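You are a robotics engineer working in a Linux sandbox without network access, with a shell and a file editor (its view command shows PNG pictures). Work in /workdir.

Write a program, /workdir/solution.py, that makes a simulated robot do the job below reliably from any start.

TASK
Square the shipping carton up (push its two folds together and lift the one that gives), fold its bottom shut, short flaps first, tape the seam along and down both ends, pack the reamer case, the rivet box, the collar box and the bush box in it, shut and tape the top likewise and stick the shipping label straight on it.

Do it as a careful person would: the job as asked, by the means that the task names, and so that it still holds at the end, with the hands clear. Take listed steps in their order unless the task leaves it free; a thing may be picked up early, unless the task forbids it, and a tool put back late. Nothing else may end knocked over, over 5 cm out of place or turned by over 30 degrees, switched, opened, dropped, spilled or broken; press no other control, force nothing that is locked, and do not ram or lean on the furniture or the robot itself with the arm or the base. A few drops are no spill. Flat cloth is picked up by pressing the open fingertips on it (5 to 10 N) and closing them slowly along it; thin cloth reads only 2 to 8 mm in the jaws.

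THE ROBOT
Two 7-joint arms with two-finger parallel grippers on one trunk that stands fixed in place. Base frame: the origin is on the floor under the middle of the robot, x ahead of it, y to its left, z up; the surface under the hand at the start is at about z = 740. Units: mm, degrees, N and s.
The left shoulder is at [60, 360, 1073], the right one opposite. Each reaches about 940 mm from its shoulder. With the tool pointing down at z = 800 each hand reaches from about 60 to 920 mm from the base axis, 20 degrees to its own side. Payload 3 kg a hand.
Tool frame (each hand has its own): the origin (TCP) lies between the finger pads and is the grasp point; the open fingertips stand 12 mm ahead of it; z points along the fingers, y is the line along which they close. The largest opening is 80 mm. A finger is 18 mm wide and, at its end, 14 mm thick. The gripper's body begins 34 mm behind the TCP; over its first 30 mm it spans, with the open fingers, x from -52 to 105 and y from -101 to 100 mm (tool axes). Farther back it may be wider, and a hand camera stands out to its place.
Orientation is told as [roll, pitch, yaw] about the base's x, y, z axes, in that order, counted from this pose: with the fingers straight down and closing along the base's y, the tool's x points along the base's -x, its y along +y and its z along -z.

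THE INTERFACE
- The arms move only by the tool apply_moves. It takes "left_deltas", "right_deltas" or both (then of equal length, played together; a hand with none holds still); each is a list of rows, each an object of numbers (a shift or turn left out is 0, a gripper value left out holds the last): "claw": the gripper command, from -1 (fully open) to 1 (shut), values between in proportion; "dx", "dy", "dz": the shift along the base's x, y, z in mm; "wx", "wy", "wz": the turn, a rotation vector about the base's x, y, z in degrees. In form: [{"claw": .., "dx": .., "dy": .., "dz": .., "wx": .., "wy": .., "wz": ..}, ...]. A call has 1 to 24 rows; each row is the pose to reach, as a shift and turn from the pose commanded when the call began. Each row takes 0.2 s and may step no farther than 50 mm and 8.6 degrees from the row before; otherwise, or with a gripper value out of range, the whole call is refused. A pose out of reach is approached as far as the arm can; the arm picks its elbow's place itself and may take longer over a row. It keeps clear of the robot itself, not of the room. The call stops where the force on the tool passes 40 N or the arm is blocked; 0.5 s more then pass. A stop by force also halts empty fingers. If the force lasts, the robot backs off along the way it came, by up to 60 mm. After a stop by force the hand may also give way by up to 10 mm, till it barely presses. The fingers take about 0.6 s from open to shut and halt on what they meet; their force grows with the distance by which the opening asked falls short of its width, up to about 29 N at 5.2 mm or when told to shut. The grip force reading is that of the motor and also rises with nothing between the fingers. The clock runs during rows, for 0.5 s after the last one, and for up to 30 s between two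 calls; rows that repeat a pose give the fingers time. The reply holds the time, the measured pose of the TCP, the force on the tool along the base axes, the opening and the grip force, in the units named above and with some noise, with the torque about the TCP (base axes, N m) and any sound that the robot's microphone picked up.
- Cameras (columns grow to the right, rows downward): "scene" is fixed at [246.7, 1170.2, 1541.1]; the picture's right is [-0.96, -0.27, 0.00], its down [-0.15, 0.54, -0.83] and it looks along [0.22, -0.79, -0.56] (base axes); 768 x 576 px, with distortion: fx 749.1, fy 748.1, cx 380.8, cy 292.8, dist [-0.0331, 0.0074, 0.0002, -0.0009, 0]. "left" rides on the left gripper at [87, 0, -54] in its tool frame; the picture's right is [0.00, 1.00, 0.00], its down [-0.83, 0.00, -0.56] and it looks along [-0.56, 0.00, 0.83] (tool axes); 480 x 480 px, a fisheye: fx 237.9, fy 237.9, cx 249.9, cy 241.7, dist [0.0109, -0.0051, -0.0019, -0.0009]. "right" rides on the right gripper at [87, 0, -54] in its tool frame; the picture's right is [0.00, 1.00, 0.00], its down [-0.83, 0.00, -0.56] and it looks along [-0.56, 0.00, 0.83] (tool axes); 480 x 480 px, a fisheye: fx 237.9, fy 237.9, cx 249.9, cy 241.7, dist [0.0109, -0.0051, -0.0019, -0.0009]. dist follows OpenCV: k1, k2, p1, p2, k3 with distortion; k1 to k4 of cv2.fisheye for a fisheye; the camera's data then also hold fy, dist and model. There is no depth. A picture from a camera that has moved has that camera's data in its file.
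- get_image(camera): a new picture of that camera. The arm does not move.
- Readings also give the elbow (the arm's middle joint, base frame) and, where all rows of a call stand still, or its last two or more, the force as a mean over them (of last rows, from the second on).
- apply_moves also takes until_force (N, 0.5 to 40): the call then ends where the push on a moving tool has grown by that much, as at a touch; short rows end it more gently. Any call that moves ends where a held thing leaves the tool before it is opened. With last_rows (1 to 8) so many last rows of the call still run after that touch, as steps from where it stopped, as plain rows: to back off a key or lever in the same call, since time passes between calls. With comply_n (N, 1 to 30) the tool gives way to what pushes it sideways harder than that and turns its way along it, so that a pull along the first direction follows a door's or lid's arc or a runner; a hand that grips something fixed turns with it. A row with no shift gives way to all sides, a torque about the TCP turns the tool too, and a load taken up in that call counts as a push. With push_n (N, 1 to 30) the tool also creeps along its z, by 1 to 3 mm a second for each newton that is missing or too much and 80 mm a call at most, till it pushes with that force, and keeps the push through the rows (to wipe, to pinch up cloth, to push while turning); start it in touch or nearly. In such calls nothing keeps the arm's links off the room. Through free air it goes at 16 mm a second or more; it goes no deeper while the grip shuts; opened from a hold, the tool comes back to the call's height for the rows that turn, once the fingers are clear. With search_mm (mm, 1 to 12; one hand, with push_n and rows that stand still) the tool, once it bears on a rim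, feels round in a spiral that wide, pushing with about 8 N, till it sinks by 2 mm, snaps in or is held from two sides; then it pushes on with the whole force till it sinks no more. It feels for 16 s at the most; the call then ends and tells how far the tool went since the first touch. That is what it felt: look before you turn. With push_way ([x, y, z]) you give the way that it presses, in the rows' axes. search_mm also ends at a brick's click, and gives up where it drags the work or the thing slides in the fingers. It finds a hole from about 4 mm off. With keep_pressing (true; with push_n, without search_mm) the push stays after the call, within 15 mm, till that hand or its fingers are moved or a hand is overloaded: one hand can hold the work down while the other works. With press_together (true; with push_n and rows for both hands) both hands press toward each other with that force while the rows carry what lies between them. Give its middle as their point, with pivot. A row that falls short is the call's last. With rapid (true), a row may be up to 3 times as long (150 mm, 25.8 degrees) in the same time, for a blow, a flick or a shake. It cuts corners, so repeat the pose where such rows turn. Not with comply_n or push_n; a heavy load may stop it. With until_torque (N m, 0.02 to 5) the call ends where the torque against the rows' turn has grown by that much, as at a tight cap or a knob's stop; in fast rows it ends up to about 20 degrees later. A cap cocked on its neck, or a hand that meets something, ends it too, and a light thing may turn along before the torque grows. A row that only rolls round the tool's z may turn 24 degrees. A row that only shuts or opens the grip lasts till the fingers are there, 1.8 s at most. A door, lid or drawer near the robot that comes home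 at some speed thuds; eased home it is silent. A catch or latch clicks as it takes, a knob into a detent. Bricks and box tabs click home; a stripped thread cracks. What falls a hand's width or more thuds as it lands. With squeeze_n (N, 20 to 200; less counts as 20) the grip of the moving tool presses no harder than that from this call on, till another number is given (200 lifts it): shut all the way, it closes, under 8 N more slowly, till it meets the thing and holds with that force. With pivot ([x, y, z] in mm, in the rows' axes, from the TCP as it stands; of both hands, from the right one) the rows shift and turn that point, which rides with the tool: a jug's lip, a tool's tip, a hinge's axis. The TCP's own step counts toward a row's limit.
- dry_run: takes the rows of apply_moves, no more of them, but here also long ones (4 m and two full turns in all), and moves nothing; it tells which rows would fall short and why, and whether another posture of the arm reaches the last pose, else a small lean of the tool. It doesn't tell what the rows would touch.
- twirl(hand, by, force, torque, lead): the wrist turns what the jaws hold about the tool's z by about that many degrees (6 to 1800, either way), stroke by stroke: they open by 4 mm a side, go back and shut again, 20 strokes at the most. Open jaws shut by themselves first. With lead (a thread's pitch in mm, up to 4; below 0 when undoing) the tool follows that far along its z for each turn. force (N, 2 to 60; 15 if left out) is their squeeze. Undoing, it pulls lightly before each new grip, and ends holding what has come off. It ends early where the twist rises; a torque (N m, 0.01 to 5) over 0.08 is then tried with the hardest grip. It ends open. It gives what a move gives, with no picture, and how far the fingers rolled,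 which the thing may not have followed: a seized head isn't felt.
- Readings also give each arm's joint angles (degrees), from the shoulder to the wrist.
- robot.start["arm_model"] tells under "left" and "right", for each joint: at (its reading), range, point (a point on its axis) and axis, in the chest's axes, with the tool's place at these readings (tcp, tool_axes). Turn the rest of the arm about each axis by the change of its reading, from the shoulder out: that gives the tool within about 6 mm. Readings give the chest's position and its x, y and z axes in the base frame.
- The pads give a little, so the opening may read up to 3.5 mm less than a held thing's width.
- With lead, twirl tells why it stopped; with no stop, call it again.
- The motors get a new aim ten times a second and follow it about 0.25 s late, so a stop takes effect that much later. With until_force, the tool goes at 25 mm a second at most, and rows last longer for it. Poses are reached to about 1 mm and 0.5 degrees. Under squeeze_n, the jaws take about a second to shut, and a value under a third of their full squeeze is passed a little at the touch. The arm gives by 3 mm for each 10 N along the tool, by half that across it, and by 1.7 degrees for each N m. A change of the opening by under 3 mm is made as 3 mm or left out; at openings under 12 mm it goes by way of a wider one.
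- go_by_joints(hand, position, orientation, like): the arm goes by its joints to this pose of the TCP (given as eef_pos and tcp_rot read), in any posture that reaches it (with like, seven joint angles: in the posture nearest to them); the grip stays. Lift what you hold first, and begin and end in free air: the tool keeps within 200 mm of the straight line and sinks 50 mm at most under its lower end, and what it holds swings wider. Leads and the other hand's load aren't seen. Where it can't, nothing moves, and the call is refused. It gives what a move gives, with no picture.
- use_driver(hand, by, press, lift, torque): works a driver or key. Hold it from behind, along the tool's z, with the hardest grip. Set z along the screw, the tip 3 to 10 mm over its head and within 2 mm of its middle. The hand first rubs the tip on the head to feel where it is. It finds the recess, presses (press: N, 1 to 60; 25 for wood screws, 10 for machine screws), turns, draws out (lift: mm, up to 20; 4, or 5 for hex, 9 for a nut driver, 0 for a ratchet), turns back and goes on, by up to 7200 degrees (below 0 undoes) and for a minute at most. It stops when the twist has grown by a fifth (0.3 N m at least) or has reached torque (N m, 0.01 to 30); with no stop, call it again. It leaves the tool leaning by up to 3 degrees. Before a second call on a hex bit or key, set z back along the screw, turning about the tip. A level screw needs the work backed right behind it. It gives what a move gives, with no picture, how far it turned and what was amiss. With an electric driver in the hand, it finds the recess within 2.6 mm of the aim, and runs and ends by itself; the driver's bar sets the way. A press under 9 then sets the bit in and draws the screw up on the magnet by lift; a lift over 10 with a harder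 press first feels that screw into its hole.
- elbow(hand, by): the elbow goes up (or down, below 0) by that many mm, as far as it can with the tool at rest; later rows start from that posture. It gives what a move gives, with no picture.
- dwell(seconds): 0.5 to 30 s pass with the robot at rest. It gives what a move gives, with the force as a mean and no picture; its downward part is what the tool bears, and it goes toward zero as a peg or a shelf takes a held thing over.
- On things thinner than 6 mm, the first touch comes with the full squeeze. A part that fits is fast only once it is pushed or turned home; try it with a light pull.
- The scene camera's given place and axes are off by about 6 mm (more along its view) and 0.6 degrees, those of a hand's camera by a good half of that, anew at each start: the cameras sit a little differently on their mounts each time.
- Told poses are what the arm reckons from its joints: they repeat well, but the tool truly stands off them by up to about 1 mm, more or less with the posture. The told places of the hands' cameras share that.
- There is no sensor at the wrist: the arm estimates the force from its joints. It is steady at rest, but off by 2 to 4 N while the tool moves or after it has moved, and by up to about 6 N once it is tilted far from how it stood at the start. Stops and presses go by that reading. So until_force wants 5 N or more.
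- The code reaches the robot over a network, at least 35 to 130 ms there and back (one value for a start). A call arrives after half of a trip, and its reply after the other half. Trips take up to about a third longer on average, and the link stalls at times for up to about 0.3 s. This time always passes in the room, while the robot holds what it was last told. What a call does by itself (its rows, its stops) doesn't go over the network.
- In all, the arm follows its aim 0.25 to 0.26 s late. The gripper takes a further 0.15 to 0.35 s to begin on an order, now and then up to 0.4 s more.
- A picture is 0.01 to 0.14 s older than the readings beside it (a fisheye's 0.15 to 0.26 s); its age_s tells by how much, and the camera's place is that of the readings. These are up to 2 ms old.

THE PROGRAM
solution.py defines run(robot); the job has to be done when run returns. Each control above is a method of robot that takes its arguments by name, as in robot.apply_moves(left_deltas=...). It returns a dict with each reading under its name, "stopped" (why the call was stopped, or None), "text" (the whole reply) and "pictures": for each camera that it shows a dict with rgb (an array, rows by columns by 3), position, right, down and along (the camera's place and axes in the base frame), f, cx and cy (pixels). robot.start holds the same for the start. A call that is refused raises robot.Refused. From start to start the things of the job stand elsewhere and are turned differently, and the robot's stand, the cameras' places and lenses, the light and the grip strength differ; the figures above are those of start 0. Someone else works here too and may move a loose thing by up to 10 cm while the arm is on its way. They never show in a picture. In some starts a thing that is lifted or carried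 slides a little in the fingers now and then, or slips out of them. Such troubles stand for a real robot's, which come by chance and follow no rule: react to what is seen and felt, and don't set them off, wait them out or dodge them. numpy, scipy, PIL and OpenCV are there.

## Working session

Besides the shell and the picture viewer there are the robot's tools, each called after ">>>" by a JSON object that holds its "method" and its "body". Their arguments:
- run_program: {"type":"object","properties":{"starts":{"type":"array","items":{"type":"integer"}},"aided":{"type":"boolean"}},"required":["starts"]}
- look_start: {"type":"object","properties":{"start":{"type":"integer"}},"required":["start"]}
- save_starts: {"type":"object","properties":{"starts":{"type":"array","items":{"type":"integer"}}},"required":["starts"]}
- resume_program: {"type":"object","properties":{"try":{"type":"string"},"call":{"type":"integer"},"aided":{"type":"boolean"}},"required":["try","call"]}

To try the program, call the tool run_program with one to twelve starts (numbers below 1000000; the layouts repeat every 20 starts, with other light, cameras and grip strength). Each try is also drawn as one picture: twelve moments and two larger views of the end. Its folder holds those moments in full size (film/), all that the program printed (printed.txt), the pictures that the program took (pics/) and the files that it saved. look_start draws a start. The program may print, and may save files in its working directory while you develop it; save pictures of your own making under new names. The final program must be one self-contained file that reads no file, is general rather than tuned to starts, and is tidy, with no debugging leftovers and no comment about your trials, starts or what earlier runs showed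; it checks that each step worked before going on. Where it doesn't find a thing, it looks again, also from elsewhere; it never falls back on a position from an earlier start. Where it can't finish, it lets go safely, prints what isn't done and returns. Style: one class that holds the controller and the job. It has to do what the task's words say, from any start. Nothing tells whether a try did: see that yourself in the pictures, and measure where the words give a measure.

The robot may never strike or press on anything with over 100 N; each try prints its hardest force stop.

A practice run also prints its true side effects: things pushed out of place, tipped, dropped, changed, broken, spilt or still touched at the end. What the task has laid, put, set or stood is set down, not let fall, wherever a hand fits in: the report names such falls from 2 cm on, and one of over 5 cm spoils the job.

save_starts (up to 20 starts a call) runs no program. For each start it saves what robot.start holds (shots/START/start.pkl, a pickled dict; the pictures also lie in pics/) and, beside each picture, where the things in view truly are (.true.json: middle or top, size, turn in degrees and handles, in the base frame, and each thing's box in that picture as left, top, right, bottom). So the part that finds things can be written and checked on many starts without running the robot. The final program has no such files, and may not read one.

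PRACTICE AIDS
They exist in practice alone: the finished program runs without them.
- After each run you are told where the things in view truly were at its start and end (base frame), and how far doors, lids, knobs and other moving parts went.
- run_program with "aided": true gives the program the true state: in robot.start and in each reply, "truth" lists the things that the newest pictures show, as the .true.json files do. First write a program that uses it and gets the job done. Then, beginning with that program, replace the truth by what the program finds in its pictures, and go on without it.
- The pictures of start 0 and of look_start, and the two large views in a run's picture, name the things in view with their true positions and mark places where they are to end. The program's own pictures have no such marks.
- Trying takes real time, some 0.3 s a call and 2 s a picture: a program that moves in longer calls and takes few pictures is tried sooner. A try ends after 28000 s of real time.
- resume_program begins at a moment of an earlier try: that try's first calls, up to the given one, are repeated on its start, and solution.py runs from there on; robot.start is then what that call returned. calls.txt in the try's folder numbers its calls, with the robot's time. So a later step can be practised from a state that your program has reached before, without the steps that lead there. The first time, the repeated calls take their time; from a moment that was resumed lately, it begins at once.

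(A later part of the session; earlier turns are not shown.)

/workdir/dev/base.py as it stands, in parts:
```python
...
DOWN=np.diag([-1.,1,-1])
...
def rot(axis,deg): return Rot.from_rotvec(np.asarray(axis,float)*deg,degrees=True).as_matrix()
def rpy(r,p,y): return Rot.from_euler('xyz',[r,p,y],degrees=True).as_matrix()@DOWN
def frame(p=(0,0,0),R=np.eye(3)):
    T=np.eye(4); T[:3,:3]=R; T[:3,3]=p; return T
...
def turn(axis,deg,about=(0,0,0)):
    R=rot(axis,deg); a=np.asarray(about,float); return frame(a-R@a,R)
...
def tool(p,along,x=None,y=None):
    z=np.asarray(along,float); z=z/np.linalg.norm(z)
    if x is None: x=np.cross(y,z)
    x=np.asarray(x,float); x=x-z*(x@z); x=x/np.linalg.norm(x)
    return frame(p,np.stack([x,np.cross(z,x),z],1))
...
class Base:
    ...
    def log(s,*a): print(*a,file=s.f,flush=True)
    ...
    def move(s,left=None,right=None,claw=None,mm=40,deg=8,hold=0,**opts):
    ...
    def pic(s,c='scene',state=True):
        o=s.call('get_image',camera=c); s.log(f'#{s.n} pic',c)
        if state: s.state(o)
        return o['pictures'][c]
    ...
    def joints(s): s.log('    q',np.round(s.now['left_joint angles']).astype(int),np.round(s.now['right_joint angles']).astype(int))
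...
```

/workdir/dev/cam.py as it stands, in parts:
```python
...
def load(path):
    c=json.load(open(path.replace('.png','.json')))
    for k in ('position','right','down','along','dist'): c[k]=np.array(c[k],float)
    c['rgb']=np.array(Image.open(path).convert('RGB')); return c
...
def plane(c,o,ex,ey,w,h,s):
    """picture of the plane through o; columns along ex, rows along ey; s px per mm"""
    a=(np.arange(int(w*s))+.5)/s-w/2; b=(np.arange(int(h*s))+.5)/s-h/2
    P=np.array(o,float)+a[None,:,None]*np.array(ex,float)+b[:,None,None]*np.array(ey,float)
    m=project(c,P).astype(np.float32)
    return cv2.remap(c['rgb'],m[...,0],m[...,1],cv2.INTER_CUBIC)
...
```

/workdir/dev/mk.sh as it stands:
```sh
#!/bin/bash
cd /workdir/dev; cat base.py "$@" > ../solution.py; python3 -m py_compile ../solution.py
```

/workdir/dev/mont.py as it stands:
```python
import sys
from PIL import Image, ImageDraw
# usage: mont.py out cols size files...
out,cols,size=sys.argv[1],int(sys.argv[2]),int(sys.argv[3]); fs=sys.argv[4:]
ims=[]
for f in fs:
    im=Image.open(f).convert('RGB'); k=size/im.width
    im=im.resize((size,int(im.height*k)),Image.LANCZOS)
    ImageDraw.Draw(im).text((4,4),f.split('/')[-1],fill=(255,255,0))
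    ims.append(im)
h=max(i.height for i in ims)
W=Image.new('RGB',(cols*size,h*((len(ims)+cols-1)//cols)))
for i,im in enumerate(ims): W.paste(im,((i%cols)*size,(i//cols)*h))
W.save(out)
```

```bash
cd /workdir; ./lg 033 240; python3 dev/mont.py /tmp/m.png 3 480 runs/033_start16/pics/*.png
```

```text
#1 t=167.9 (2.4s) L [464 -28 934] [0 -30 -50] F[-0.6, -0.3, 13.1] o59.5 R [658 -24 1065] [90 84 0] F[1.3, 0.5, -5.5] o21.9 
 d [-0.5 -0.3 -0.1] w [-0.03, -0.2, -0.1] M [0.36, 0.03, 0.02] grip 25.4
#2 t=169.7 (2.7s) R [644 -25 1065] [89 83 -1] F[4.0, 0.1, -5.8] o21.9 
 d [0.1 -0.6 -0.1] w [-0.1, -0.6, -0.11] M [0.62, -0.15, 0.08] grip 25.9
#3 t=171.1 (1.8s) R [639 -24 1065] [88 82 -2] F[6.3, -0.4, -5.9] o22.1 heard: rip
 d [1.1 -0.5 -0.1] w [-0.21, -1.5, -0.41] M [0.5, -0.72, 0.11] grip 25.5
#4 t=172.5 (1.8s) R [633 -25 1066] [89 82 -2] F[5.8, 0.3, -4.8] o22.6 
 d [0.8 -1.1 0.4] w [-0.16, -1.6, -0.31] M [0.46, -0.77, 0.03] grip 26.2
#5 t=173.7 (1.3s) R [629 -24 1066] [88 82 -2] F[5.9, 0.0, -5.4] o22.9 
 d [1.3 -0.4 0.5] w [-0.24, -1.6, -0.31] M [0.4, -0.79, 0.01] grip 26.2
#6 t=174.9 (2.2s) R [629 -24 1080] [88 82 -2] F[5.3, -0.6, -7.1] o23.0 heard: rip
 d [0.8 -0.2 0.3] w [-0.29, -1.49, -0.32] M [0.47, -0.78, -0.08] grip 26.4
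#7 t=176.1 (1.7s) R [629 -24 1094] [88 82 -2] F[4.7, 0.1, -5.8] o23.0 heard: rip
 d [0.7 -0.4 0.1] w [-0.29, -1.49, -0.32] M [0.42, -0.76, -0.19] grip 26.0
#8 t=177.3 (1.5s) R [629 -25 1105] [88 82 -2] F[5.0, -0.3, -5.7] o23.0 
 d [0.7 -0.8 -0.3] w [-0.29, -1.49, -0.22] M [0.38, -0.77, -0.17] grip 25.9
#9 t=179.9 (3.5s) R [624 -24 1124] [90 82 0] F[0.4, 0.1, -2.4] o21.9 
 d [-0.9 0.1 1.1] w [-0.02, -0.5, -0.2] M [0.41, -0.12, -0.2] grip 26.3
#10 t=182.4 (3.7s) R [562 -24 1124] [89 80 -1] F[2.4, 0.3, 1.4] o21.9 heard: rip, rip
 d [-0.9 -0.4 1.4] w [-0.23, -0.2, -0.12] M [0.36, -0.12, 0.1] grip 26.1
#11 t=184.9 (3.6s) L [512 33 955] [0 -50 -90] F[0.6, 0.4, 2.0] o79.7 
#12 t=186.7 (3.2s) L [512 33 933] [0 -50 -90] F[-1.7, 1.6, 16.5] o79.8 
#13 t=191.3 (7.0s) R [374 -24 1121] [89 69 -1] F[1.5, 0.0, 2.6] o21.9 heard: rip, rip, rip
 d [-1. -0.1 0.8] w [-0.32, -0.7, -0.06] M [0.32, -0.36, 0.05] grip 26.3
#14 t=196.7 (8.4s) R [269 -24 1075] [90 39 0] F[1.8, 0.5, -5.8] o21.9 
#15 t=200.3 (6.6s) R [228 -24 1024] [90 21 0] F[1.3, 1.4, -3.7] o21.9 right hand out of reach, approached as far as the arm can: row 15 (row 15: the arm would meet the robot's body; short by 6.0 mm and 2.0 degrees)
 SHORT right [18.7 -0.3 43.2] [-0.1 10.6 -0.1]
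HALT short
 q [-23 17 53 133 72 32 -126] [96 -49 -60 174 123 38 -68]
 Bb=90.2 Bw=92.5 carton [515.0, 53.0, 866.0] yaw -180.0 tilt 90 fbf=90.3 ftf=2.2 gun [280.0, -24.0, 1022.0] 1.0 90 lbf=90.0 lw=87.5 rbf=90.0 rtf=0.1 rw=87.5
 Bb=90.2 Bw=92.5 carton [515.0, 53.0, 866.0] yaw -180.0 tilt 90 fbf=90.3 ftf=2.2 gun [280.0, -24.0, 1022.0] 1.0 90 lbf=90.0 lw=87.5 rbf=90.0 rtf=0.1 rw=87.5
 Bb=90.2 Bw=92.5 carton [515.0, 53.0, 866.0] yaw -180.0 tilt 90 fbf=90.3 ftf=2.2 gun [280.0, -24.0, 1022.0] 1.0 90 lbf=90.0 lw=87.5 rbf=90.0 rw=87.5
```

View /tmp/m.png

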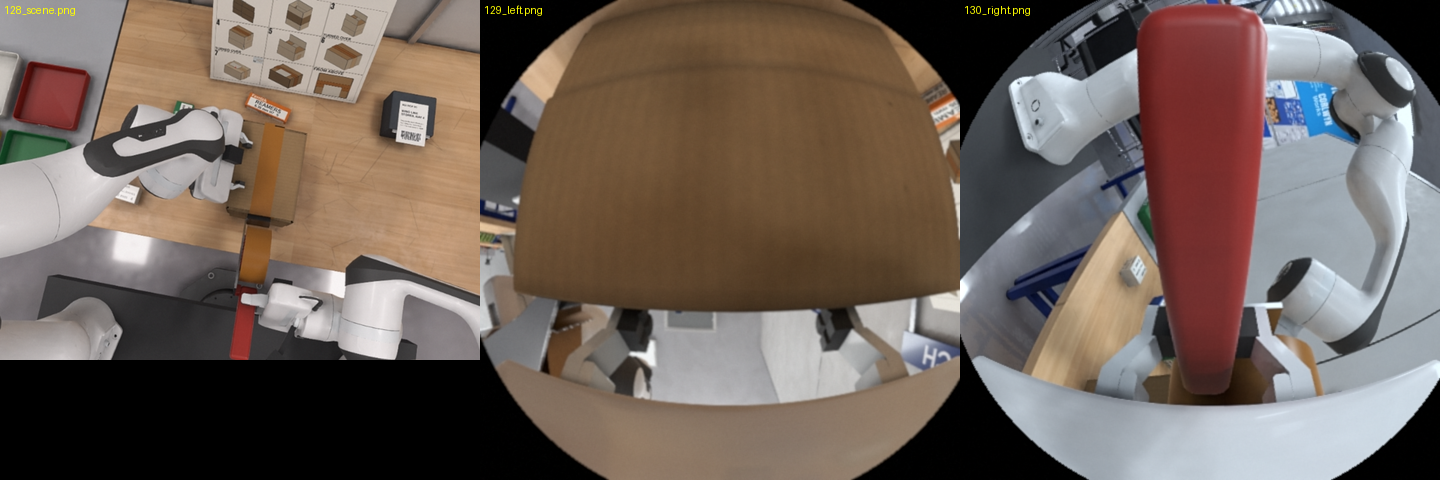

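```bash
cd /workdir; ls shots/0 shots/0/pics; python3 - <<'E'
import json,glob
T={}
for f in glob.glob('shots/16/pics/*.true.json'):
    d=json.load(open(f))
    for t in (d if isinstance(d,list) else d.get('things',d.get('truth'))): T[t['name']]=t
for n,t in T.items(): print(n,{k:v for k,v in t.items() if k not in('name','box')})
E
```

```text
shots/0:
pics
start.pkl

shots/0/pics:
000_left.json
000_left.png
000_left.true.json
000_right.json
000_right.png
000_right.true.json
000_scene.json
000_scene.png
000_scene.true.json
shipping carton {'centre': [502.0, -30.0, 742.0], 'size': [210.0, 101.0, 4.0], 'yaw': -90.0, 'tilt': 0, 'foot_top_z': [740.0, 743.0]}
reamer case {'centre': [722.0, -3.0, 752.0], 'size': [125.0, 40.0, 24.0], 'yaw': -104.0, 'tilt': 0, 'foot_top_z': [740.0, 764.0]}
shipping carton inside {'top': [457.0, -30.0, 818.0], 'size': [198.0, 138.0], 'yaw': -90.0}
rivet box {'centre': [564.0, 312.0, 758.0], 'size': [85.0, 55.0, 36.0], 'yaw': -18.0, 'tilt': 0, 'foot_top_z': [740.0, 776.0]}
collar box {'centre': [654.0, 226.0, 758.0], 'size': [70.0, 50.0, 36.0], 'yaw': -5.0, 'tilt': 0, 'foot_top_z': [740.0, 776.0]}
bush box {'centre': [416.0, 327.0, 757.0], 'size': [60.0, 45.0, 34.0], 'yaw': -97.0, 'tilt': 0, 'foot_top_z': [740.0, 774.0]}
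shipping label {'centre': [727.0, -385.0, 815.0], 'size': [76.0, 114.0, 0.0], 'yaw': -90.0, 'tilt': 0, 'foot_top_z': [814.0, 816.0]}
shipping carton back top flap {'centre': [591.0, -180.0, 751.0], 'handles': [[621.0, -180.0, 751.0]], 'moves': 'turns', 'axis': [0.0, 1.0, 0.0], 'pivot': [553.0, -180.0, 751.0], 'now': 0.0, 'shut_open': [90.0, 0.0]}
label feeder {'centre': [753.0, -385.0, 777.0], 'size': [120.0, 118.0, 75.0], 'yaw': -90.0, 'tilt': 0, 'foot_top_z': [740.0, 815.0]}
shipping carton back wall {'centre': [502.0, -180.0, 751.0], 'moves': 'turns', 'axis': [-1.0, 0.0, 0.0], 'pivot': [502.0, -285.0, 749.0], 'now': 178.0, 'shut_open': [90.0, 0.0]}
red tray {'centre': [647.0, 600.0, 757.0], 'size': [175.0, 175.0, 35.0], 'yaw': -90.0, 'tilt': 0, 'foot_top_z': [740.0, 775.0]}
red tape gun {'centre': [511.0, -475.0, 769.0], 'size': [307.0, 125.0, 58.0], 'yaw': 0.0, 'tilt': 0, 'foot_top_z': [740.0, 798.0], 'handles': [[417.0, -492.0, 769.0]]}
green tray {'centre': [442.0, 603.0, 757.0], 'size': [175.0, 175.0, 35.0], 'yaw': -90.0, 'tilt': 0, 'foot_top_z': [740.0, 775.0]}
shipping carton back bottom flap {'centre': [413.0, -180.0, 751.0], 'handles': [[383.0, -214.0, 751.0]], 'moves': 'turns', 'axis': [0.0, -1.0, 0.0], 'pivot': [451.0, -180.0, 751.0], 'now': 0.0, 'shut_open': [90.0, 0.0]}
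shipping carton front top flap {'centre': [591.0, -30.0, 742.0], 'handles': [[621.0, -30.0, 742.0]], 'moves': 'turns', 'axis': [0.0, -1.0, 0.0], 'pivot': [553.0, -30.0, 742.0], 'now': 0.0, 'shut_open': [90.0, 0.0]}
leaflet {'centre': [881.0, -35.0, 873.0], 'size': [420.0, 193.0, 265.0], 'yaw': -90.0, 'tilt': 0, 'foot_top_z': [740.0, 1005.0]}
```

```bash
cd /workdir; cat > dev/lay.py <<'E'
import json,glob,numpy as np
def truth(k):
    T={}
    for f in glob.glob(f'/workdir/shots/{k}/pics/*.true.json'):
        d=json.load(open(f))
        for t in (d if isinstance(d,list) else d.get('things',d.get('truth'))): T[t['name']]=t
    return T
E
python3 - <<'E'
import sys; sys.path.insert(0,'dev')
from lay import *
import cv2
from cam import *
tiles=[]
S=.3
def px(p): return (int((750-p[1])*S),int((1050-p[0])*S))
for k in range(20):
    T=truth(k); im=np.full((int(900*S),int(1400*S),3),255,np.uint8)
    c=load(f'shots/{k}/pics/000_scene.png')
    im=np.ascontiguousarray(plane(c,[600,50,740],[0,-1,0],[-1,0,0],1400,900,S))
    im=(im*.6+100).astype(np.uint8)
    def rect(t,x0,x1,y0,y1,col):
        a=np.radians(t['yaw']); u=np.array([np.cos(a),np.sin(a)]); v=np.array([-u[1],u[0]]); c=np.array(t['centre'][:2])
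        cv2.polylines(im,[np.array([px(c+u*x+v*y) for x,y in((x0,y0),(x1,y0),(x1,y1),(x0,y1))])],True,col,1,cv2.LINE_AA)
    for n,t in T.items():
        if n=='shipping carton': rect(t,-105,255,-126,126,(120,60,0))
        elif 'carton' in n: continue
        elif 'size' in t: rect(t,-t['size'][0]/2,t['size'][0]/2,-t['size'][1]/2,t['size'][1]/2,(0,0,255) if 'box' in n or 'case' in n else (255,0,0) if 'gun' in n else (0,0,0))
    cv2.circle(im,px((500,0)),2,(0,160,0),-1); cv2.putText(im,str(k),(3,16),0,.6,(255,0,0),2)
    tiles.append(im)
    l=T.get('leaflet'); print(k,'leaf',l and (l['centre'][:2],l['yaw']),'carton',T['shipping carton']['centre'][:2],T['shipping carton']['yaw'],[(n[:3],t['centre'][:2],t['yaw']) for n,t in T.items() if 'gun' in n or 'feeder' in n],[n for n in T if 'carton' not in n and not any(w in n for w in('box','case','gun','label','leaf'))])
Image.fromarray(np.vstack([np.hstack(tiles[i:i+4]) for i in range(0,20,4)])).save('/tmp/m.png')
E
```

```text
0 leaf None carton [502.0, 198.0] -80.0 [('red', [553.0, -261.0], 18.0)] []
1 leaf None carton [405.0, 57.0] -107.0 [] []
2 leaf None carton [438.0, -53.0] -66.0 [('red', [511.0, -447.0], 14.0), ('lab', [756.0, -371.0], -97.0)] []
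3 leaf ([781.0, 15.0], -90.0) carton [402.0, 20.0] -90.0 [('lab', [653.0, -335.0], -90.0)] []
4 leaf None carton [429.0, -42.0] -76.0 [('lab', [721.0, -333.0], -95.0)] []
5 leaf None carton [549.0, -183.0] -81.0 [('red', [576.0, -500.0], -15.0)] []
6 leaf None carton [427.0, -86.0] -88.0 [('red', [461.0, -475.0], 0.0), ('lab', [703.0, -385.0], -90.0)] []
7 leaf None carton [502.0, -80.0] -90.0 [] []
8 leaf ([780.0, 52.0], -88.0) carton [409.0, -21.0] -1.0 [('lab', [702.0, -280.0], -101.0)] []
9 leaf None carton [475.0, -37.0] -83.0 [('red', [502.0, -456.0], -20.0)] []Traceback (most recent call last):
  File "<stdin>", line 22, in <module>
KeyError: 'shipping carton'
```

View /tmp/m.png

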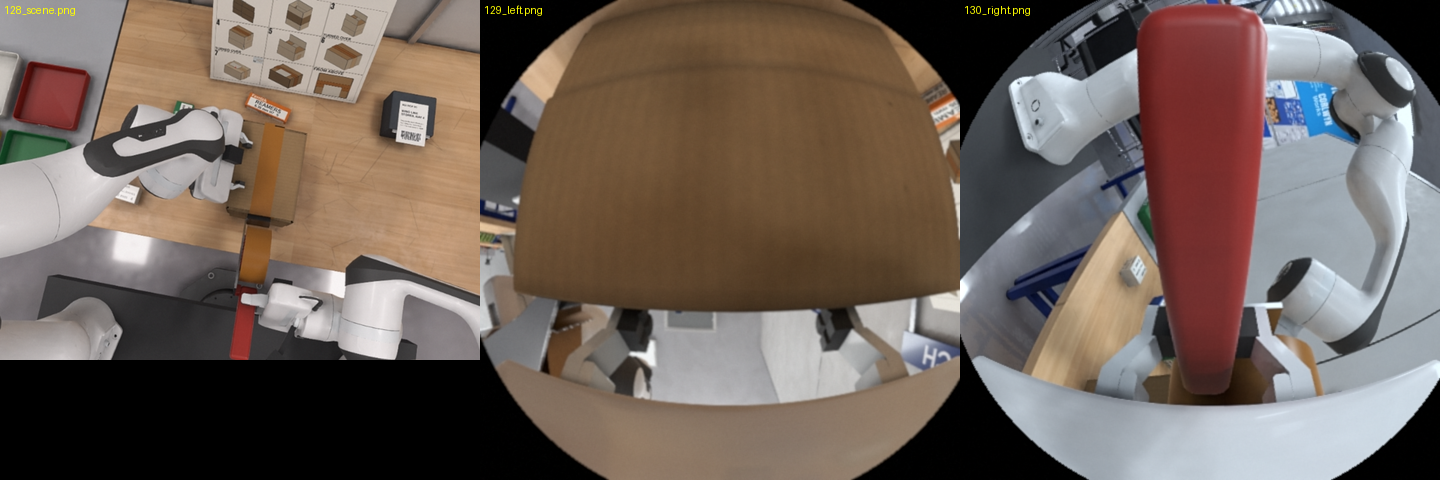

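```bash
cd /workdir/dev; cat > v.py <<'E'
import json
CAM=tool([87,0,-54],[-.56,0,.83],x=Y)
def eye(p,tilt,yaw):
    """tool pose with the camera at p, looking tilt degrees ahead of straight down"""
    R=rot(Z,yaw)@rot(Y,34-tilt)@DOWN
    return frame(np.array(p,float)-R@CAM[:3,3],R)
class Job(Base): pass
def wrap(a,p=180): return (a+p/2)%p-p/2
@guard
def run(s):
    s.joints(); s.log(s.now['left_eef_pos'],s.now['left_tcp_rot'],s.now['right_eef_pos'],s.now['right_tcp_rot'])
    s.move(left=eye([470,230,1200],15,0),right=eye([470,-230,1200],15,0),claw=1,hold=2); s.joints()
    s.log('GRIP',s.now['left_grip_force'],s.now['right_grip_force'])
    s.pic('left',0); s.pic('right',0)
    for y in(-100,40):
        s.move(left=eye([520,210-1.*y,1050],25,y),right=eye([520,-210+1.*y,1050],25,-y),claw=-1,hold=1); s.joints(); s.pic('left',0); s.pic('right',0)
    T=s.T; c=T['shipping carton']; C=np.array(c['centre'])+rot(Z,c['yaw'])@[75,0,0]
    g=T['red tape gun']; G=frame(g['handles'][0],rot(Z,g['yaw']))
    s.move(left=frame([450,380,1100],DOWN),right=G@tool([90,0,190],-Z,x=-X),hold=1); s.pic('right',0)
    l=T['shipping label']; L=frame(l['centre'],rot(Z,l['yaw']+90))
    s.move(right=L@tool([-30,0,140],-Z,x=-X),hold=1); s.pic('right',0)
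    s.move(right=eye([C[0]-60,C[1],1100],15,0) if C[1]<60 else frame([450,-380,1100],DOWN),left=eye([C[0]-60,C[1],1100],15,0) if C[1]>=60 else s.aim['left'],hold=1); s.pic('right' if C[1]<60 else 'left',0)
    s.move(right=frame([450,-380,1100],DOWN)); 
    for n in('reamer case','rivet box','collar box','bush box'):
        b=T[n]; y=wrap(b['yaw']+45)-45
        s.move(left=frame([*b['centre'][:2],920],rpy(0,0,y)),hold=1); s.pic('left',0)
    s.move(left=frame([450,380,1100],DOWN))
    json.dump(s.T,open('truth.json','w'))
E
./mk.sh v.py
```

```text
(no output)
```

>>> {"method": "run_program", "body": {"starts": [0,1], "aided": true}}

```text
start 0: the program ran to its end; ended at 34 s after 25 calls; force stops 0; side effects: none; picture: runs/034_start0/film.png
truly, at the start (base frame, mm): shipping carton middle [502.0, 198.0, 742.0], turned -80.0 degrees; reamer case middle [762.0, 32.0, 752.0], turned -178.0 degrees; shipping carton inside top [459.0, 190.0, 818.0], turned -80.0 degrees; rivet box middle [483.0, 490.0, 758.0], turned 35.0 degrees; collar box middle [728.0, 250.0, 758.0], turned 88.0 degrees; bush box middle [656.0, 422.0, 757.0], turned 131.0 degrees; shipping label middle [786.0, -208.0, 815.0], turned -75.0 degrees; shipping carton left bottom flap middle [413.0, 212.0, 748.0], turned to 0.0 degrees (shut 90.0, open 0.0); shipping carton back top flap middle [617.0, 66.0, 751.0], turned to 0.0 degrees (shut 90.0, open 0.0); shipping carton left wall middle [497.0, 227.0, 748.0], turned to 2.0 degrees (shut 90.0, open 0.0); shipping carton back wall middle [529.0, 50.0, 751.0], turned to 178.0 degrees (shut 90.0, open 0.0); shipping carton front bottom flap middle [415.0, 182.0, 742.0], turned to 0.0 degrees (shut 90.0, open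 0.0); shipping carton back bottom flap middle [442.0, 34.0, 751.0], turned to 0.0 degrees (shut 90.0, open 0.0); shipping carton left top flap middle [581.0, 242.0, 748.0], turned to 0.0 degrees (shut 90.0, open 0.0); shipping carton front top flap middle [590.0, 214.0, 742.0], turned to 0.0 degrees (shut 90.0, open 0.0); red tape gun middle [553.0, -261.0, 769.0], turned 18.0 degrees
truly, at the end (base frame, mm): shipping carton middle [502.0, 198.0, 742.0], turned -80.0 degrees; reamer case middle [762.0, 32.0, 752.0], turned -178.0 degrees; shipping carton inside top [459.0, 190.0, 818.0], turned -80.0 degrees; rivet box middle [483.0, 490.0, 758.0], turned 35.0 degrees; collar box middle [728.0, 250.0, 758.0], turned 88.0 degrees; bush box middle [656.0, 422.0, 757.0], turned 131.0 degrees; shipping label middle [786.0, -208.0, 815.0], turned -75.0 degrees; red tape gun middle [553.0, -261.0, 769.0], turned 18.0 degrees; shipping carton left wall middle [497.0, 227.0, 748.0], turned to 2.0 degrees (shut 90.0, open 0.0); shipping carton left bottom flap middle [413.0, 212.0, 748.0], turned to 0.0 degrees (shut 90.0, open 0.0); shipping carton left top flap middle [581.0, 242.0, 748.0], turned to 0.0 degrees (shut 90.0, open 0.0); shipping carton front bottom flap middle [415.0, 182.0, 742.0], turned to 0.0 degrees (shut 90.0, open 0.0); shipping carton front top flap middle [590.0, 214.0, 742.0], turned to 0.0 degrees (shut 90.0, open 0.0)
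truly, parts that move: shipping carton left bottom flap turns from 90 (shut) to 0 (open) degrees: 0 at the start, 0 to 0 on the way, 0 at the end; shipping carton back top flap turns from 90 (shut) to 0 (open) degrees: 0 at the start, 0 to 0 on the way, 0 at the end; shipping carton left wall turns from 90 (shut) to 0 (open) degrees: 2 at the start, 2 to 2 on the way, 2 at the end; shipping carton back wall turns from 90 (shut) to 0 (open) degrees: 178 at the start, 178 to 178 on the way, 178 at the end; shipping carton front bottom flap turns from 90 (shut) to 0 (open) degrees: 0 at the start, 0 to 0 on the way, 0 at the end; shipping carton back bottom flap turns from 90 (shut) to 0 (open) degrees: 0 at the start, 0 to 0 on the way, 0 at the end; shipping carton left top flap turns from 90 (shut) to 0 (open) degrees: 0 at the start, 0 to 0 on the way, 0 at the end; shipping carton front top flap turns from 90 (shut) to 0 (open) degrees: 0 at the start, 0 to 0 on the way, 0 at the end

start 1: the program ran to its end; ended at 26 s after 22 calls; force stops 0; side effects: none; picture: runs/034_start1/film.png
truly, at the start (base frame, mm): shipping carton middle [405.0, 57.0, 742.0], turned -107.0 degrees; reamer case middle [430.0, 303.0, 752.0], turned 146.0 degrees; shipping carton inside top [362.0, 70.0, 818.0], turned -107.0 degrees; rivet box middle [280.0, 281.0, 758.0], turned -52.0 degrees; collar box middle [592.0, 346.0, 758.0], turned 5.0 degrees; bush box middle [379.0, 450.0, 757.0], turned -23.0 degrees; shipping label middle [756.0, -206.0, 815.0], turned -83.0 degrees; shipping carton back wall middle [361.0, -87.0, 751.0], turned to 178.0 degrees (shut 90.0, open 0.0); shipping carton back top flap middle [446.0, -113.0, 751.0], turned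 to 0.0 degrees (shut 90.0, open 0.0); shipping carton right wall middle [352.0, -116.0, 744.0], turned to 2.0 degrees (shut 90.0, open 0.0); shipping carton right top flap middle [433.0, -140.0, 744.0], turned to -0.0 degrees (shut 90.0, open 0.0); shipping carton left wall middle [413.0, 85.0, 748.0], turned to 2.0 degrees (shut 90.0, open 0.0); shipping carton front top flap middle [490.0, 31.0, 742.0], turned to 0.0 degrees (shut 90.0, open 0.0); shipping carton left bottom flap middle [332.0, 110.0, 748.0], turned to 0.0 degrees (shut 90.0, open 0.0); shipping carton back bottom flap middle [276.0, -61.0, 751.0], turned to 0.0 degrees (shut 90.0, open 0.0); shipping carton left top flap middle [495.0, 61.0, 748.0], turned to 0.0 degrees (shut 90.0, open 0.0)
truly, at the end (base frame, mm): shipping carton middle [405.0, 57.0, 742.0], turned -107.0 degrees; reamer case middle [430.0, 303.0, 752.0], turned 146.0 degrees; shipping carton inside top [362.0, 70.0, 818.0], turned -107.0 degrees; rivet box middle [280.0, 281.0, 758.0], turned -52.0 degrees; collar box middle [592.0, 346.0, 758.0], turned 5.0 degrees; bush box middle [379.0, 450.0, 757.0], turned -23.0 degrees; shipping label middle [756.0, -206.0, 815.0], turned -83.0 degrees; shipping carton left bottom flap middle [332.0, 110.0, 748.0], turned to 0.0 degrees (shut 90.0, open 0.0); shipping carton front bottom flap middle [320.0, 82.0, 742.0], turned to 0.0 degrees (shut 90.0, open 0.0); shipping carton left wall middle [413.0, 85.0, 748.0], turned to 2.0 degrees (shut 90.0, open 0.0); shipping carton left top flap middle [495.0, 61.0, 748.0], turned to 0.0 degrees (shut 90.0, open 0.0); shipping carton front top flap middle [490.0, 31.0, 742.0], turned to 0.0 degrees (shut 90.0, open 0.0); red tape gun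 middle [515.0, -232.0, 769.0], turned 7.0 degrees; shipping carton back bottom flap middle [276.0, -61.0, 751.0], turned to 0.0 degrees (shut 90.0, open 0.0); shipping carton back wall middle [361.0, -87.0, 751.0], turned to 178.0 degrees (shut 90.0, open 0.0); shipping carton right bottom flap middle [271.0, -91.0, 744.0], turned to -0.0 degrees (shut 90.0, open 0.0)
truly, parts that move: shipping carton back wall turns from 90 (shut) to 0 (open) degrees: 178 at the start, 178 to 178 on the way, 178 at the end; shipping carton back top flap turns from 90 (shut) to 0 (open) degrees: 0 at the start, 0 to 0 on the way, 0 at the end; shipping carton right wall turns from 90 (shut) to 0 (open) degrees: 2 at the start, 2 to 2 on the way, 2 at the end; shipping carton right top flap turns from 90 (shut) to 0 (open) degrees: -0 at the start, -0 to -0 on the way, -0 at the end; shipping carton left wall turns from 90 (shut) to 0 (open) degrees: 2 at the start, 2 to 2 on the way, 2 at the end; shipping carton front top flap turns from 90 (shut) to 0 (open) degrees: 0 at the start, 0 to 0 on the way, 0 at the end; shipping carton left bottom flap turns from 90 (shut) to 0 (open) degrees: 0 at the start, 0 to 0 on the way, 0 at the end; shipping carton back bottom flap turns from 90 (shut) to 0 (open) degrees: 0 at the start, 0 to 0 on the way, 0 at the end
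```

```bash
cd /workdir; ./lg 034 200; python3 dev/mont.py /tmp/m.png 5 360 runs/034_start0/pics/*.png
```

```text
 q [1 -32 5 160 3 52 3] [37 -12 6 133 1 60 41]
[402.6, 326.2, 1006.4] [0.0, 0.0, 0.0] [408.9, -40.2, 1068.4] [0.0, 0.0, 0.0]
#1 t=2.2 (1.1s) L [535 230 1120] [0 19 0] F[-0.7, 1.4, 1.3] o0.0 R [534 -230 1120] [0 19 0] F[0.6, 0.4, 0.0] o0.0 
 q [4 0 10 108 4 90 13] [24 0 -10 109 4 90 13]
GRIP 16.3 16.2
#4 t=5.7 (1.7s) L [506 234 984] [0 9 -100] F[-0.4, 0.6, 1.8] o79.6 R [507 -234 983] [0 9 100] F[-0.1, 0.4, 1.5] o79.4 
 q [8 -7 10 140 -10 48 -75] [27 -6 -8 140 -13 49 -73]
#7 t=10.2 (2.7s) L [580 220 983] [0 9 40] F[-0.9, 0.8, -0.4] o79.6 R [579 -220 982] [0 9 -40] F[-0.8, 0.8, -0.2] o79.4 
 q [7 7 6 122 8 56 49] [23 7 -10 122 10 56 47]
#10 t=12.3 (1.0s) L [450 380 1100] [0 0 0] F[-0.7, 0.2, 0.4] o79.6 R [514 -251 959] [0 0 7] F[0.6, -0.1, 0.0] o79.4 
#12 t=14.3 (1.3s) R [726 -209 954] [0 0 7] F[-1.4, -0.2, -1.0] o79.4 
#14 t=17.2 (1.4s) L [450 380 1100] [0 0 0] F[-0.4, 0.1, 0.0] o79.6 R [387 -15 1021] [0 19 0] F[-0.5, 0.0, -0.5] o79.4 
#16 t=19.8 (1.3s) R [450 -380 1100] [0 0 0] F[0.7, 0.5, -0.5] o79.4 
#17 t=21.6 (1.3s) L [430 303 920] [0 0 -34] F[0.2, 0.4, 0.7] o79.6 
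#19 t=26.2 (2.2s) L [298 283 920] [0 0 -50] F[-0.5, 1.4, 1.0] o79.6 left hand out of reach, approached as far as the arm can: row 4 (row 4: joint 2, 4 at its end (1 is at the shoulder); short by 19.0 
 SHORT left [18.3 2.3 0.5] [-0. 0.2 2. ]
HALT short
 q [-39 -98 77 174 78 100 -83] [22 -32 -22 143 -13 67 8]
 Bb=0.0 Bw=178.0 carton [405.0, 57.0, 742.0] yaw -107.0 tilt 0 fbf=0.0 ftf=0.0 gun [515.0, -232.0, 769.0] 7.0 0 lbf=0.0 ltf=0.0 lw=2.0 rbf=-0.0
 Bb=0.0 Bw=178.0 carton [405.0, 57.0, 742.0] yaw -107.0 tilt 0 fbf=0.0 ftf=0.0 gun [515.0, -232.0, 769.0] 7.0 0 lbf=0.0 ltf=0.0 lw=2.0 rbf=-0.0
 Bb=0.0 Bw=178.0 carton [405.0, 57.0, 742.0] yaw -107.0 tilt 0 fbf=0.0 ftf=0.0 gun [515.0, -232.0, 769.0] 7.0 0 lbf=0.0 ltf=0.0 lw=2.0 rbf=-0.0
```

View /tmp/m.png

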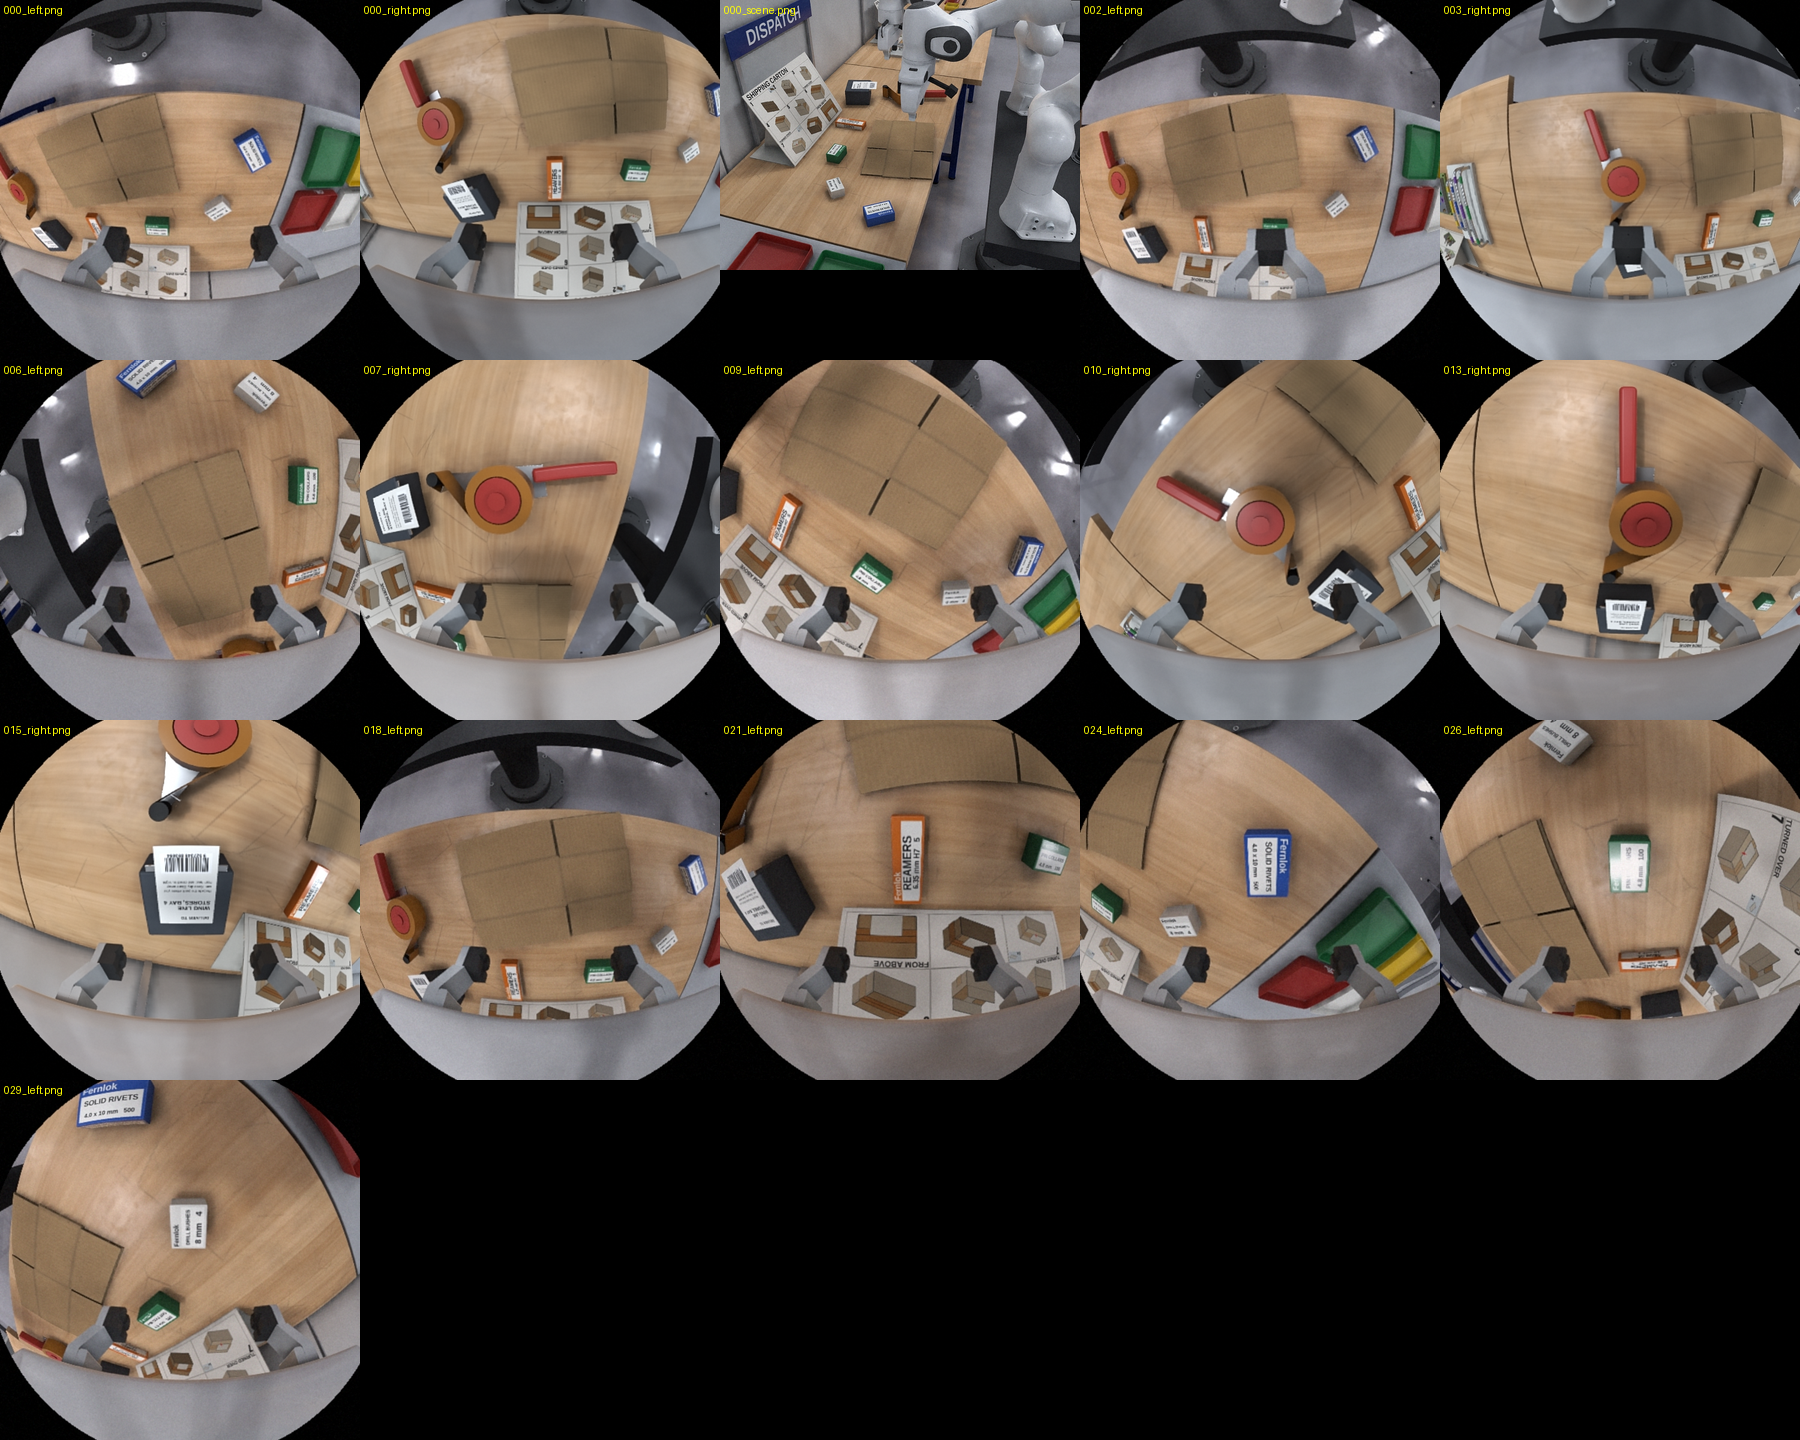

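```bash
cd /workdir/dev; python3 - <<'E'
s=open('v.py').read()
s=s.replace("""        s.move(left=frame([*b['centre'][:2],920],rpy(0,0,y)),hold=1); s.pic('left',0)
""","""        P=frame([*b['centre'][:2],920],rpy(0,0,y))
        if math.hypot(P[0,3]-60,P[1,3]-360)<300: P=turn(Y,25,P[:3,3]-120*Z)@P
        try: s.move(left=P,hold=1)
        except Halt: pass
        s.pic('left',0); json.dump(s.T,open('truth.json','w'))
""").replace("s.move(left=frame([450,380,1100],DOWN))\n    json","json")
open('v.py','w').write(s)
E
./mk.sh v.py
```

```text
(no output)
```

>>> {"method": "run_program", "body": {"starts": [1,2,3,4,5,6,7,8,9,10,11,12], "aided": true}}

```text
start 1: the program ran to its end; ended at 28 s after 24 calls; force stops 0; side effects: none; picture: runs/035_start1/film.png
truly, at the start (base frame, mm): shipping carton middle [405.0, 57.0, 742.0], turned -107.0 degrees; reamer case middle [430.0, 303.0, 752.0], turned 146.0 degrees; shipping carton inside top [362.0, 70.0, 818.0], turned -107.0 degrees; rivet box middle [280.0, 281.0, 758.0], turned -52.0 degrees; collar box middle [592.0, 346.0, 758.0], turned 5.0 degrees; bush box middle [379.0, 450.0, 757.0], turned -23.0 degrees; shipping label middle [756.0, -206.0, 815.0], turned -83.0 degrees; shipping carton back wall middle [361.0, -87.0, 751.0], turned to 178.0 degrees (shut 90.0, open 0.0); shipping carton back top flap middle [446.0, -113.0, 751.0], turned to 0.0 degrees (shut 90.0, open 0.0); shipping carton right wall middle [352.0, -116.0, 744.0], turned to 2.0 degrees (shut 90.0, open 0.0); shipping carton right top flap middle [433.0, -140.0, 744.0], turned to -0.0 degrees (shut 90.0, open 0.0); shipping carton left wall middle [413.0, 85.0, 748.0], turned to 2.0 degrees (shut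 90.0, open 0.0); shipping carton front top flap middle [490.0, 31.0, 742.0], turned to 0.0 degrees (shut 90.0, open 0.0); shipping carton left bottom flap middle [332.0, 110.0, 748.0], turned to 0.0 degrees (shut 90.0, open 0.0); shipping carton back bottom flap middle [276.0, -61.0, 751.0], turned to 0.0 degrees (shut 90.0, open 0.0); shipping carton left top flap middle [495.0, 61.0, 748.0], turned to 0.0 degrees (shut 90.0, open 0.0)
truly, at the end (base frame, mm): shipping carton middle [405.0, 57.0, 742.0], turned -107.0 degrees; reamer case middle [430.0, 303.0, 752.0], turned 146.0 degrees; shipping carton inside top [362.0, 70.0, 818.0], turned -107.0 degrees; rivet box middle [280.0, 281.0, 758.0], turned -52.0 degrees; collar box middle [592.0, 346.0, 758.0], turned 5.0 degrees; bush box middle [379.0, 450.0, 757.0], turned -23.0 degrees; shipping label middle [756.0, -206.0, 815.0], turned -83.0 degrees; green tray middle [342.0, 753.0, 757.0], turned -90.0 degrees; red tape gun middle [515.0, -232.0, 769.0], turned 7.0 degrees; shipping carton left bottom flap middle [332.0, 110.0, 748.0], turned to 0.0 degrees (shut 90.0, open 0.0); red tray middle [547.0, 750.0, 757.0], turned -90.0 degrees; shipping carton left wall middle [413.0, 85.0, 748.0], turned to 2.0 degrees (shut 90.0, open 0.0); shipping carton front bottom flap middle [320.0, 82.0, 742.0], turned to 0.0 degrees (shut 90.0, open 0.0); shipping carton right top flap middle [433.0, -140.0, 744.0], turned to -0.0 degrees (shut 90.0, open 0.0); shipping carton back top flap middle [446.0, -113.0, 751.0], turned to 0.0 degrees (shut 90.0, open 0.0); shipping carton left top flap middle [495.0, 61.0, 748.0], turned to 0.0 degrees (shut 90.0, open 0.0)
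truly, parts that move: shipping carton back wall turns from 90 (shut) to 0 (open) degrees: 178 at the start, 178 to 178 on the way, 178 at the end; shipping carton back top flap turns from 90 (shut) to 0 (open) degrees: 0 at the start, 0 to 0 on the way, 0 at the end; shipping carton right wall turns from 90 (shut) to 0 (open) degrees: 2 at the start, 2 to 2 on the way, 2 at the end; shipping carton right top flap turns from 90 (shut) to 0 (open) degrees: -0 at the start, -0 to -0 on the way, -0 at the end; shipping carton left wall turns from 90 (shut) to 0 (open) degrees: 2 at the start, 2 to 2 on the way, 2 at the end; shipping carton front top flap turns from 90 (shut) to 0 (open) degrees: 0 at the start, 0 to 0 on the way, 0 at the end; shipping carton left bottom flap turns from 90 (shut) to 0 (open) degrees: 0 at the start, 0 to 0 on the way, 0 at the end; shipping carton back bottom flap turns from 90 (shut) to 0 (open) degrees: 0 at the start, 0 to 0 on the way, 0 at the end

start 2: the program ran to its end; ended at 29 s after 24 calls; force stops 0; side effects: none; picture: runs/035_start2/film.png
truly, at the start (base frame, mm): shipping carton middle [438.0, -53.0, 742.0], turned -66.0 degrees; reamer case middle [593.0, 319.0, 752.0], turned -127.0 degrees; shipping carton inside top [397.0, -71.0, 818.0], turned -66.0 degrees; rivet box middle [438.0, 159.0, 758.0], turned 101.0 degrees; collar box middle [526.0, 186.0, 758.0], turned -107.0 degrees; bush box middle [456.0, 360.0, 757.0], turned -80.0 degrees; shipping label middle [730.0, -368.0, 815.0], turned -97.0 degrees; shipping carton back top flap middle [580.0, -153.0, 751.0], turned to 0.0 degrees (shut 90.0, open 0.0); shipping carton back wall middle [499.0, -190.0, 751.0], turned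 to 178.0 degrees (shut 90.0, open 0.0); shipping carton back bottom flap middle [418.0, -226.0, 751.0], turned to 0.0 degrees (shut 90.0, open 0.0); shipping carton left top flap middle [503.0, 9.0, 748.0], turned to 0.0 degrees (shut 90.0, open 0.0); shipping carton front top flap middle [519.0, -16.0, 742.0], turned to 0.0 degrees (shut 90.0, open 0.0); red tape gun middle [511.0, -447.0, 769.0], turned 14.0 degrees; shipping carton left wall middle [425.0, -25.0, 748.0], turned to 2.0 degrees (shut 90.0, open 0.0); label feeder middle [756.0, -371.0, 777.0], turned -97.0 degrees; shipping carton front bottom flap middle [357.0, -89.0, 742.0], turned to 0.0 degrees (shut 90.0, open 0.0)
truly, at the end (base frame, mm): shipping carton middle [438.0, -53.0, 742.0], turned -66.0 degrees; reamer case middle [593.0, 319.0, 752.0], turned -127.0 degrees; shipping carton inside top [397.0, -71.0, 818.0], turned -66.0 degrees; rivet box middle [438.0, 159.0, 758.0], turned 101.0 degrees; collar box middle [526.0, 186.0, 758.0], turned -107.0 degrees; bush box middle [456.0, 360.0, 757.0], turned -80.0 degrees; shipping label middle [730.0, -368.0, 815.0], turned -97.0 degrees; green tray middle [442.0, 603.0, 757.0], turned -90.0 degrees; red tape gun middle [511.0, -447.0, 769.0], turned 14.0 degrees; red tray middle [647.0, 600.0, 757.0], turned -90.0 degrees; shipping carton back bottom flap middle [418.0, -226.0, 751.0], turned to 0.0 degrees (shut 90.0, open 0.0); shipping carton left top flap middle [503.0, 9.0, 748.0], turned to 0.0 degrees (shut 90.0, open 0.0); shipping carton back wall middle [499.0, -190.0, 751.0], turned to 178.0 degrees (shut 90.0, open 0.0); shipping carton front top flap middle [519.0, -16.0, 742.0], turned to 0.0 degrees (shut 90.0, open 0.0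); shipping carton left wall middle [425.0, -25.0, 748.0], turned to 2.0 degrees (shut 90.0, open 0.0); shipping carton back top flap middle [580.0, -153.0, 751.0], turned to 0.0 degrees (shut 90.0, open 0.0)
truly, parts that move: shipping carton back top flap turns from 90 (shut) to 0 (open) degrees: 0 at the start, 0 to 0 on the way, 0 at the end; shipping carton back wall turns from 90 (shut) to 0 (open) degrees: 178 at the start, 178 to 178 on the way, 178 at the end; shipping carton back bottom flap turns from 90 (shut) to 0 (open) degrees: 0 at the start, 0 to 0 on the way, 0 at the end; shipping carton left top flap turns from 90 (shut) to 0 (open) degrees: 0 at the start, 0 to 0 on the way, 0 at the end; shipping carton front top flap turns from 90 (shut) to 0 (open) degrees: 0 at the start, 0 to 0 on the way, 0 at the end; shipping carton left wall turns from 90 (shut) to 0 (open) degrees: 2 at the start, 2 to 2 on the way, 2 at the end; shipping carton front bottom flap turns from 90 (shut) to 0 (open) degrees: 0 at the start, 0 to 0 on the way, 0 at the end; shipping carton left bottom flap turns from 90 (shut) to 0 (open) degrees: 0 at the start, 0 to 0 on the way, 0 at the end

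start 3: the program ran to its end; ended at 31 s after 24 calls; force stops 0; side effects: none; picture: runs/035_start3/film.png
truly, at the start (base frame, mm): shipping carton middle [402.0, 20.0, 742.0], turned -90.0 degrees; reamer case middle [592.0, 120.0, 752.0], turned 67.0 degrees; shipping carton inside top [357.0, 20.0, 818.0], turned -90.0 degrees; rivet box middle [389.0, 286.0, 758.0], turned -100.0 degrees; collar box middle [243.0, 345.0, 758.0], turned -82.0 degrees; bush box middle [592.0, 274.0, 757.0], turned 96.0 degrees; shipping label middle [627.0, -335.0, 815.0], turned -90.0 degrees; shipping carton back top flap middle [491.0, -130.0, 751.0], turned to 0.0 degrees (shut 90.0, open 0.0); shipping carton back wall middle [402.0, -130.0, 751.0], turned to 178.0 degrees (shut 90.0, open 0.0); shipping carton front top flap middle [491.0, 20.0, 742.0], turned to 0.0 degrees (shut 90.0, open 0.0); shipping carton left top flap middle [487.0, 50.0, 748.0], turned to 0.0 degrees (shut 90.0, open 0.0); shipping carton back bottom flap middle [313.0, -130.0, 751.0], turned to 0.0 degrees (shut 90.0, open 0.0); shipping carton left wall middle [402.0, 50.0, 748.0], turned to 2.0 degrees (shut 90.0, open 0.0); leaflet middle [781.0, 15.0, 873.0], turned -90.0 degrees; label feeder middle [653.0, -335.0, 777.0], turned -90.0 degrees; shipping carton front bottom flap middle [313.0, 20.0, 742.0], turned to 0.0 degrees (shut 90.0, open 0.0)
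truly, at the end (base frame, mm): shipping carton middle [402.0, 20.0, 742.0], turned -90.0 degrees; reamer case middle [592.0, 120.0, 752.0], turned 67.0 degrees; shipping carton inside top [357.0, 20.0, 818.0], turned -90.0 degrees; rivet box middle [389.0, 286.0, 758.0], turned -100.0 degrees; collar box middle [243.0, 345.0, 758.0], turned -82.0 degrees; bush box middle [592.0, 274.0, 757.0], turned 96.0 degrees; shipping label middle [627.0, -335.0, 815.0], turned -90.0 degrees; shipping carton left top flap middle [487.0, 50.0, 748.0], turned to 0.0 degrees (shut 90.0, open 0.0); shipping carton front top flap middle [491.0, 20.0, 742.0], turned to 0.0 degrees (shut 90.0, open 0.0); leaflet middle [781.0, 15.0, 873.0], turned -90.0 degrees; red tape gun middle [411.0, -425.0, 769.0], turned 0.0 degrees; shipping carton left wall middle [402.0, 50.0, 748.0], turned to 2.0 degrees (shut 90.0, open 0.0); label feeder middle [653.0, -335.0, 777.0], turned -90.0 degrees; shipping carton left bottom flap middle [317.0, 50.0, 748.0], turned to 0.0 degrees (shut 90.0, open 0.0); red tray middle [547.0, 650.0, 757.0], turned -90.0 degrees; shipping carton front bottom flap middle [313.0, 20.0, 742.0], turned to 0.0 degrees (shut 90.0, open 0.0)
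truly, parts that move: shipping carton back top flap turns from 90 (shut) to 0 (open) degrees: 0 at the start, 0 to 0 on the way, 0 at the end; shipping carton back wall turns from 90 (shut) to 0 (open) degrees: 178 at the start, 178 to 178 on the way, 178 at the end; shipping carton front top flap turns from 90 (shut) to 0 (open) degrees: 0 at the start, 0 to 0 on the way, 0 at the end; shipping carton left top flap turns from 90 (shut) to 0 (open) degrees: 0 at the start, 0 to 0 on the way, 0 at the end; shipping carton back bottom flap turns from 90 (shut) to 0 (open) degrees: 0 at the start, 0 to 0 on the way, 0 at the end; shipping carton left wall turns from 90 (shut) to 0 (open) degrees: 2 at the start, 2 to 2 on the way, 2 at the end; shipping carton front bottom flap turns from 90 (shut) to 0 (open) degrees: 0 at the start, 0 to 0 on the way, 0 at the end; shipping carton left bottom flap turns from 90 (shut) to 0 (open) degrees: 0 at the start, 0 to 0 on the way, 0 at the end

start 4: the program crashed; ended at 10 s after 9 calls; force stops 0; side effects: none; picture: runs/035_start4/film.png
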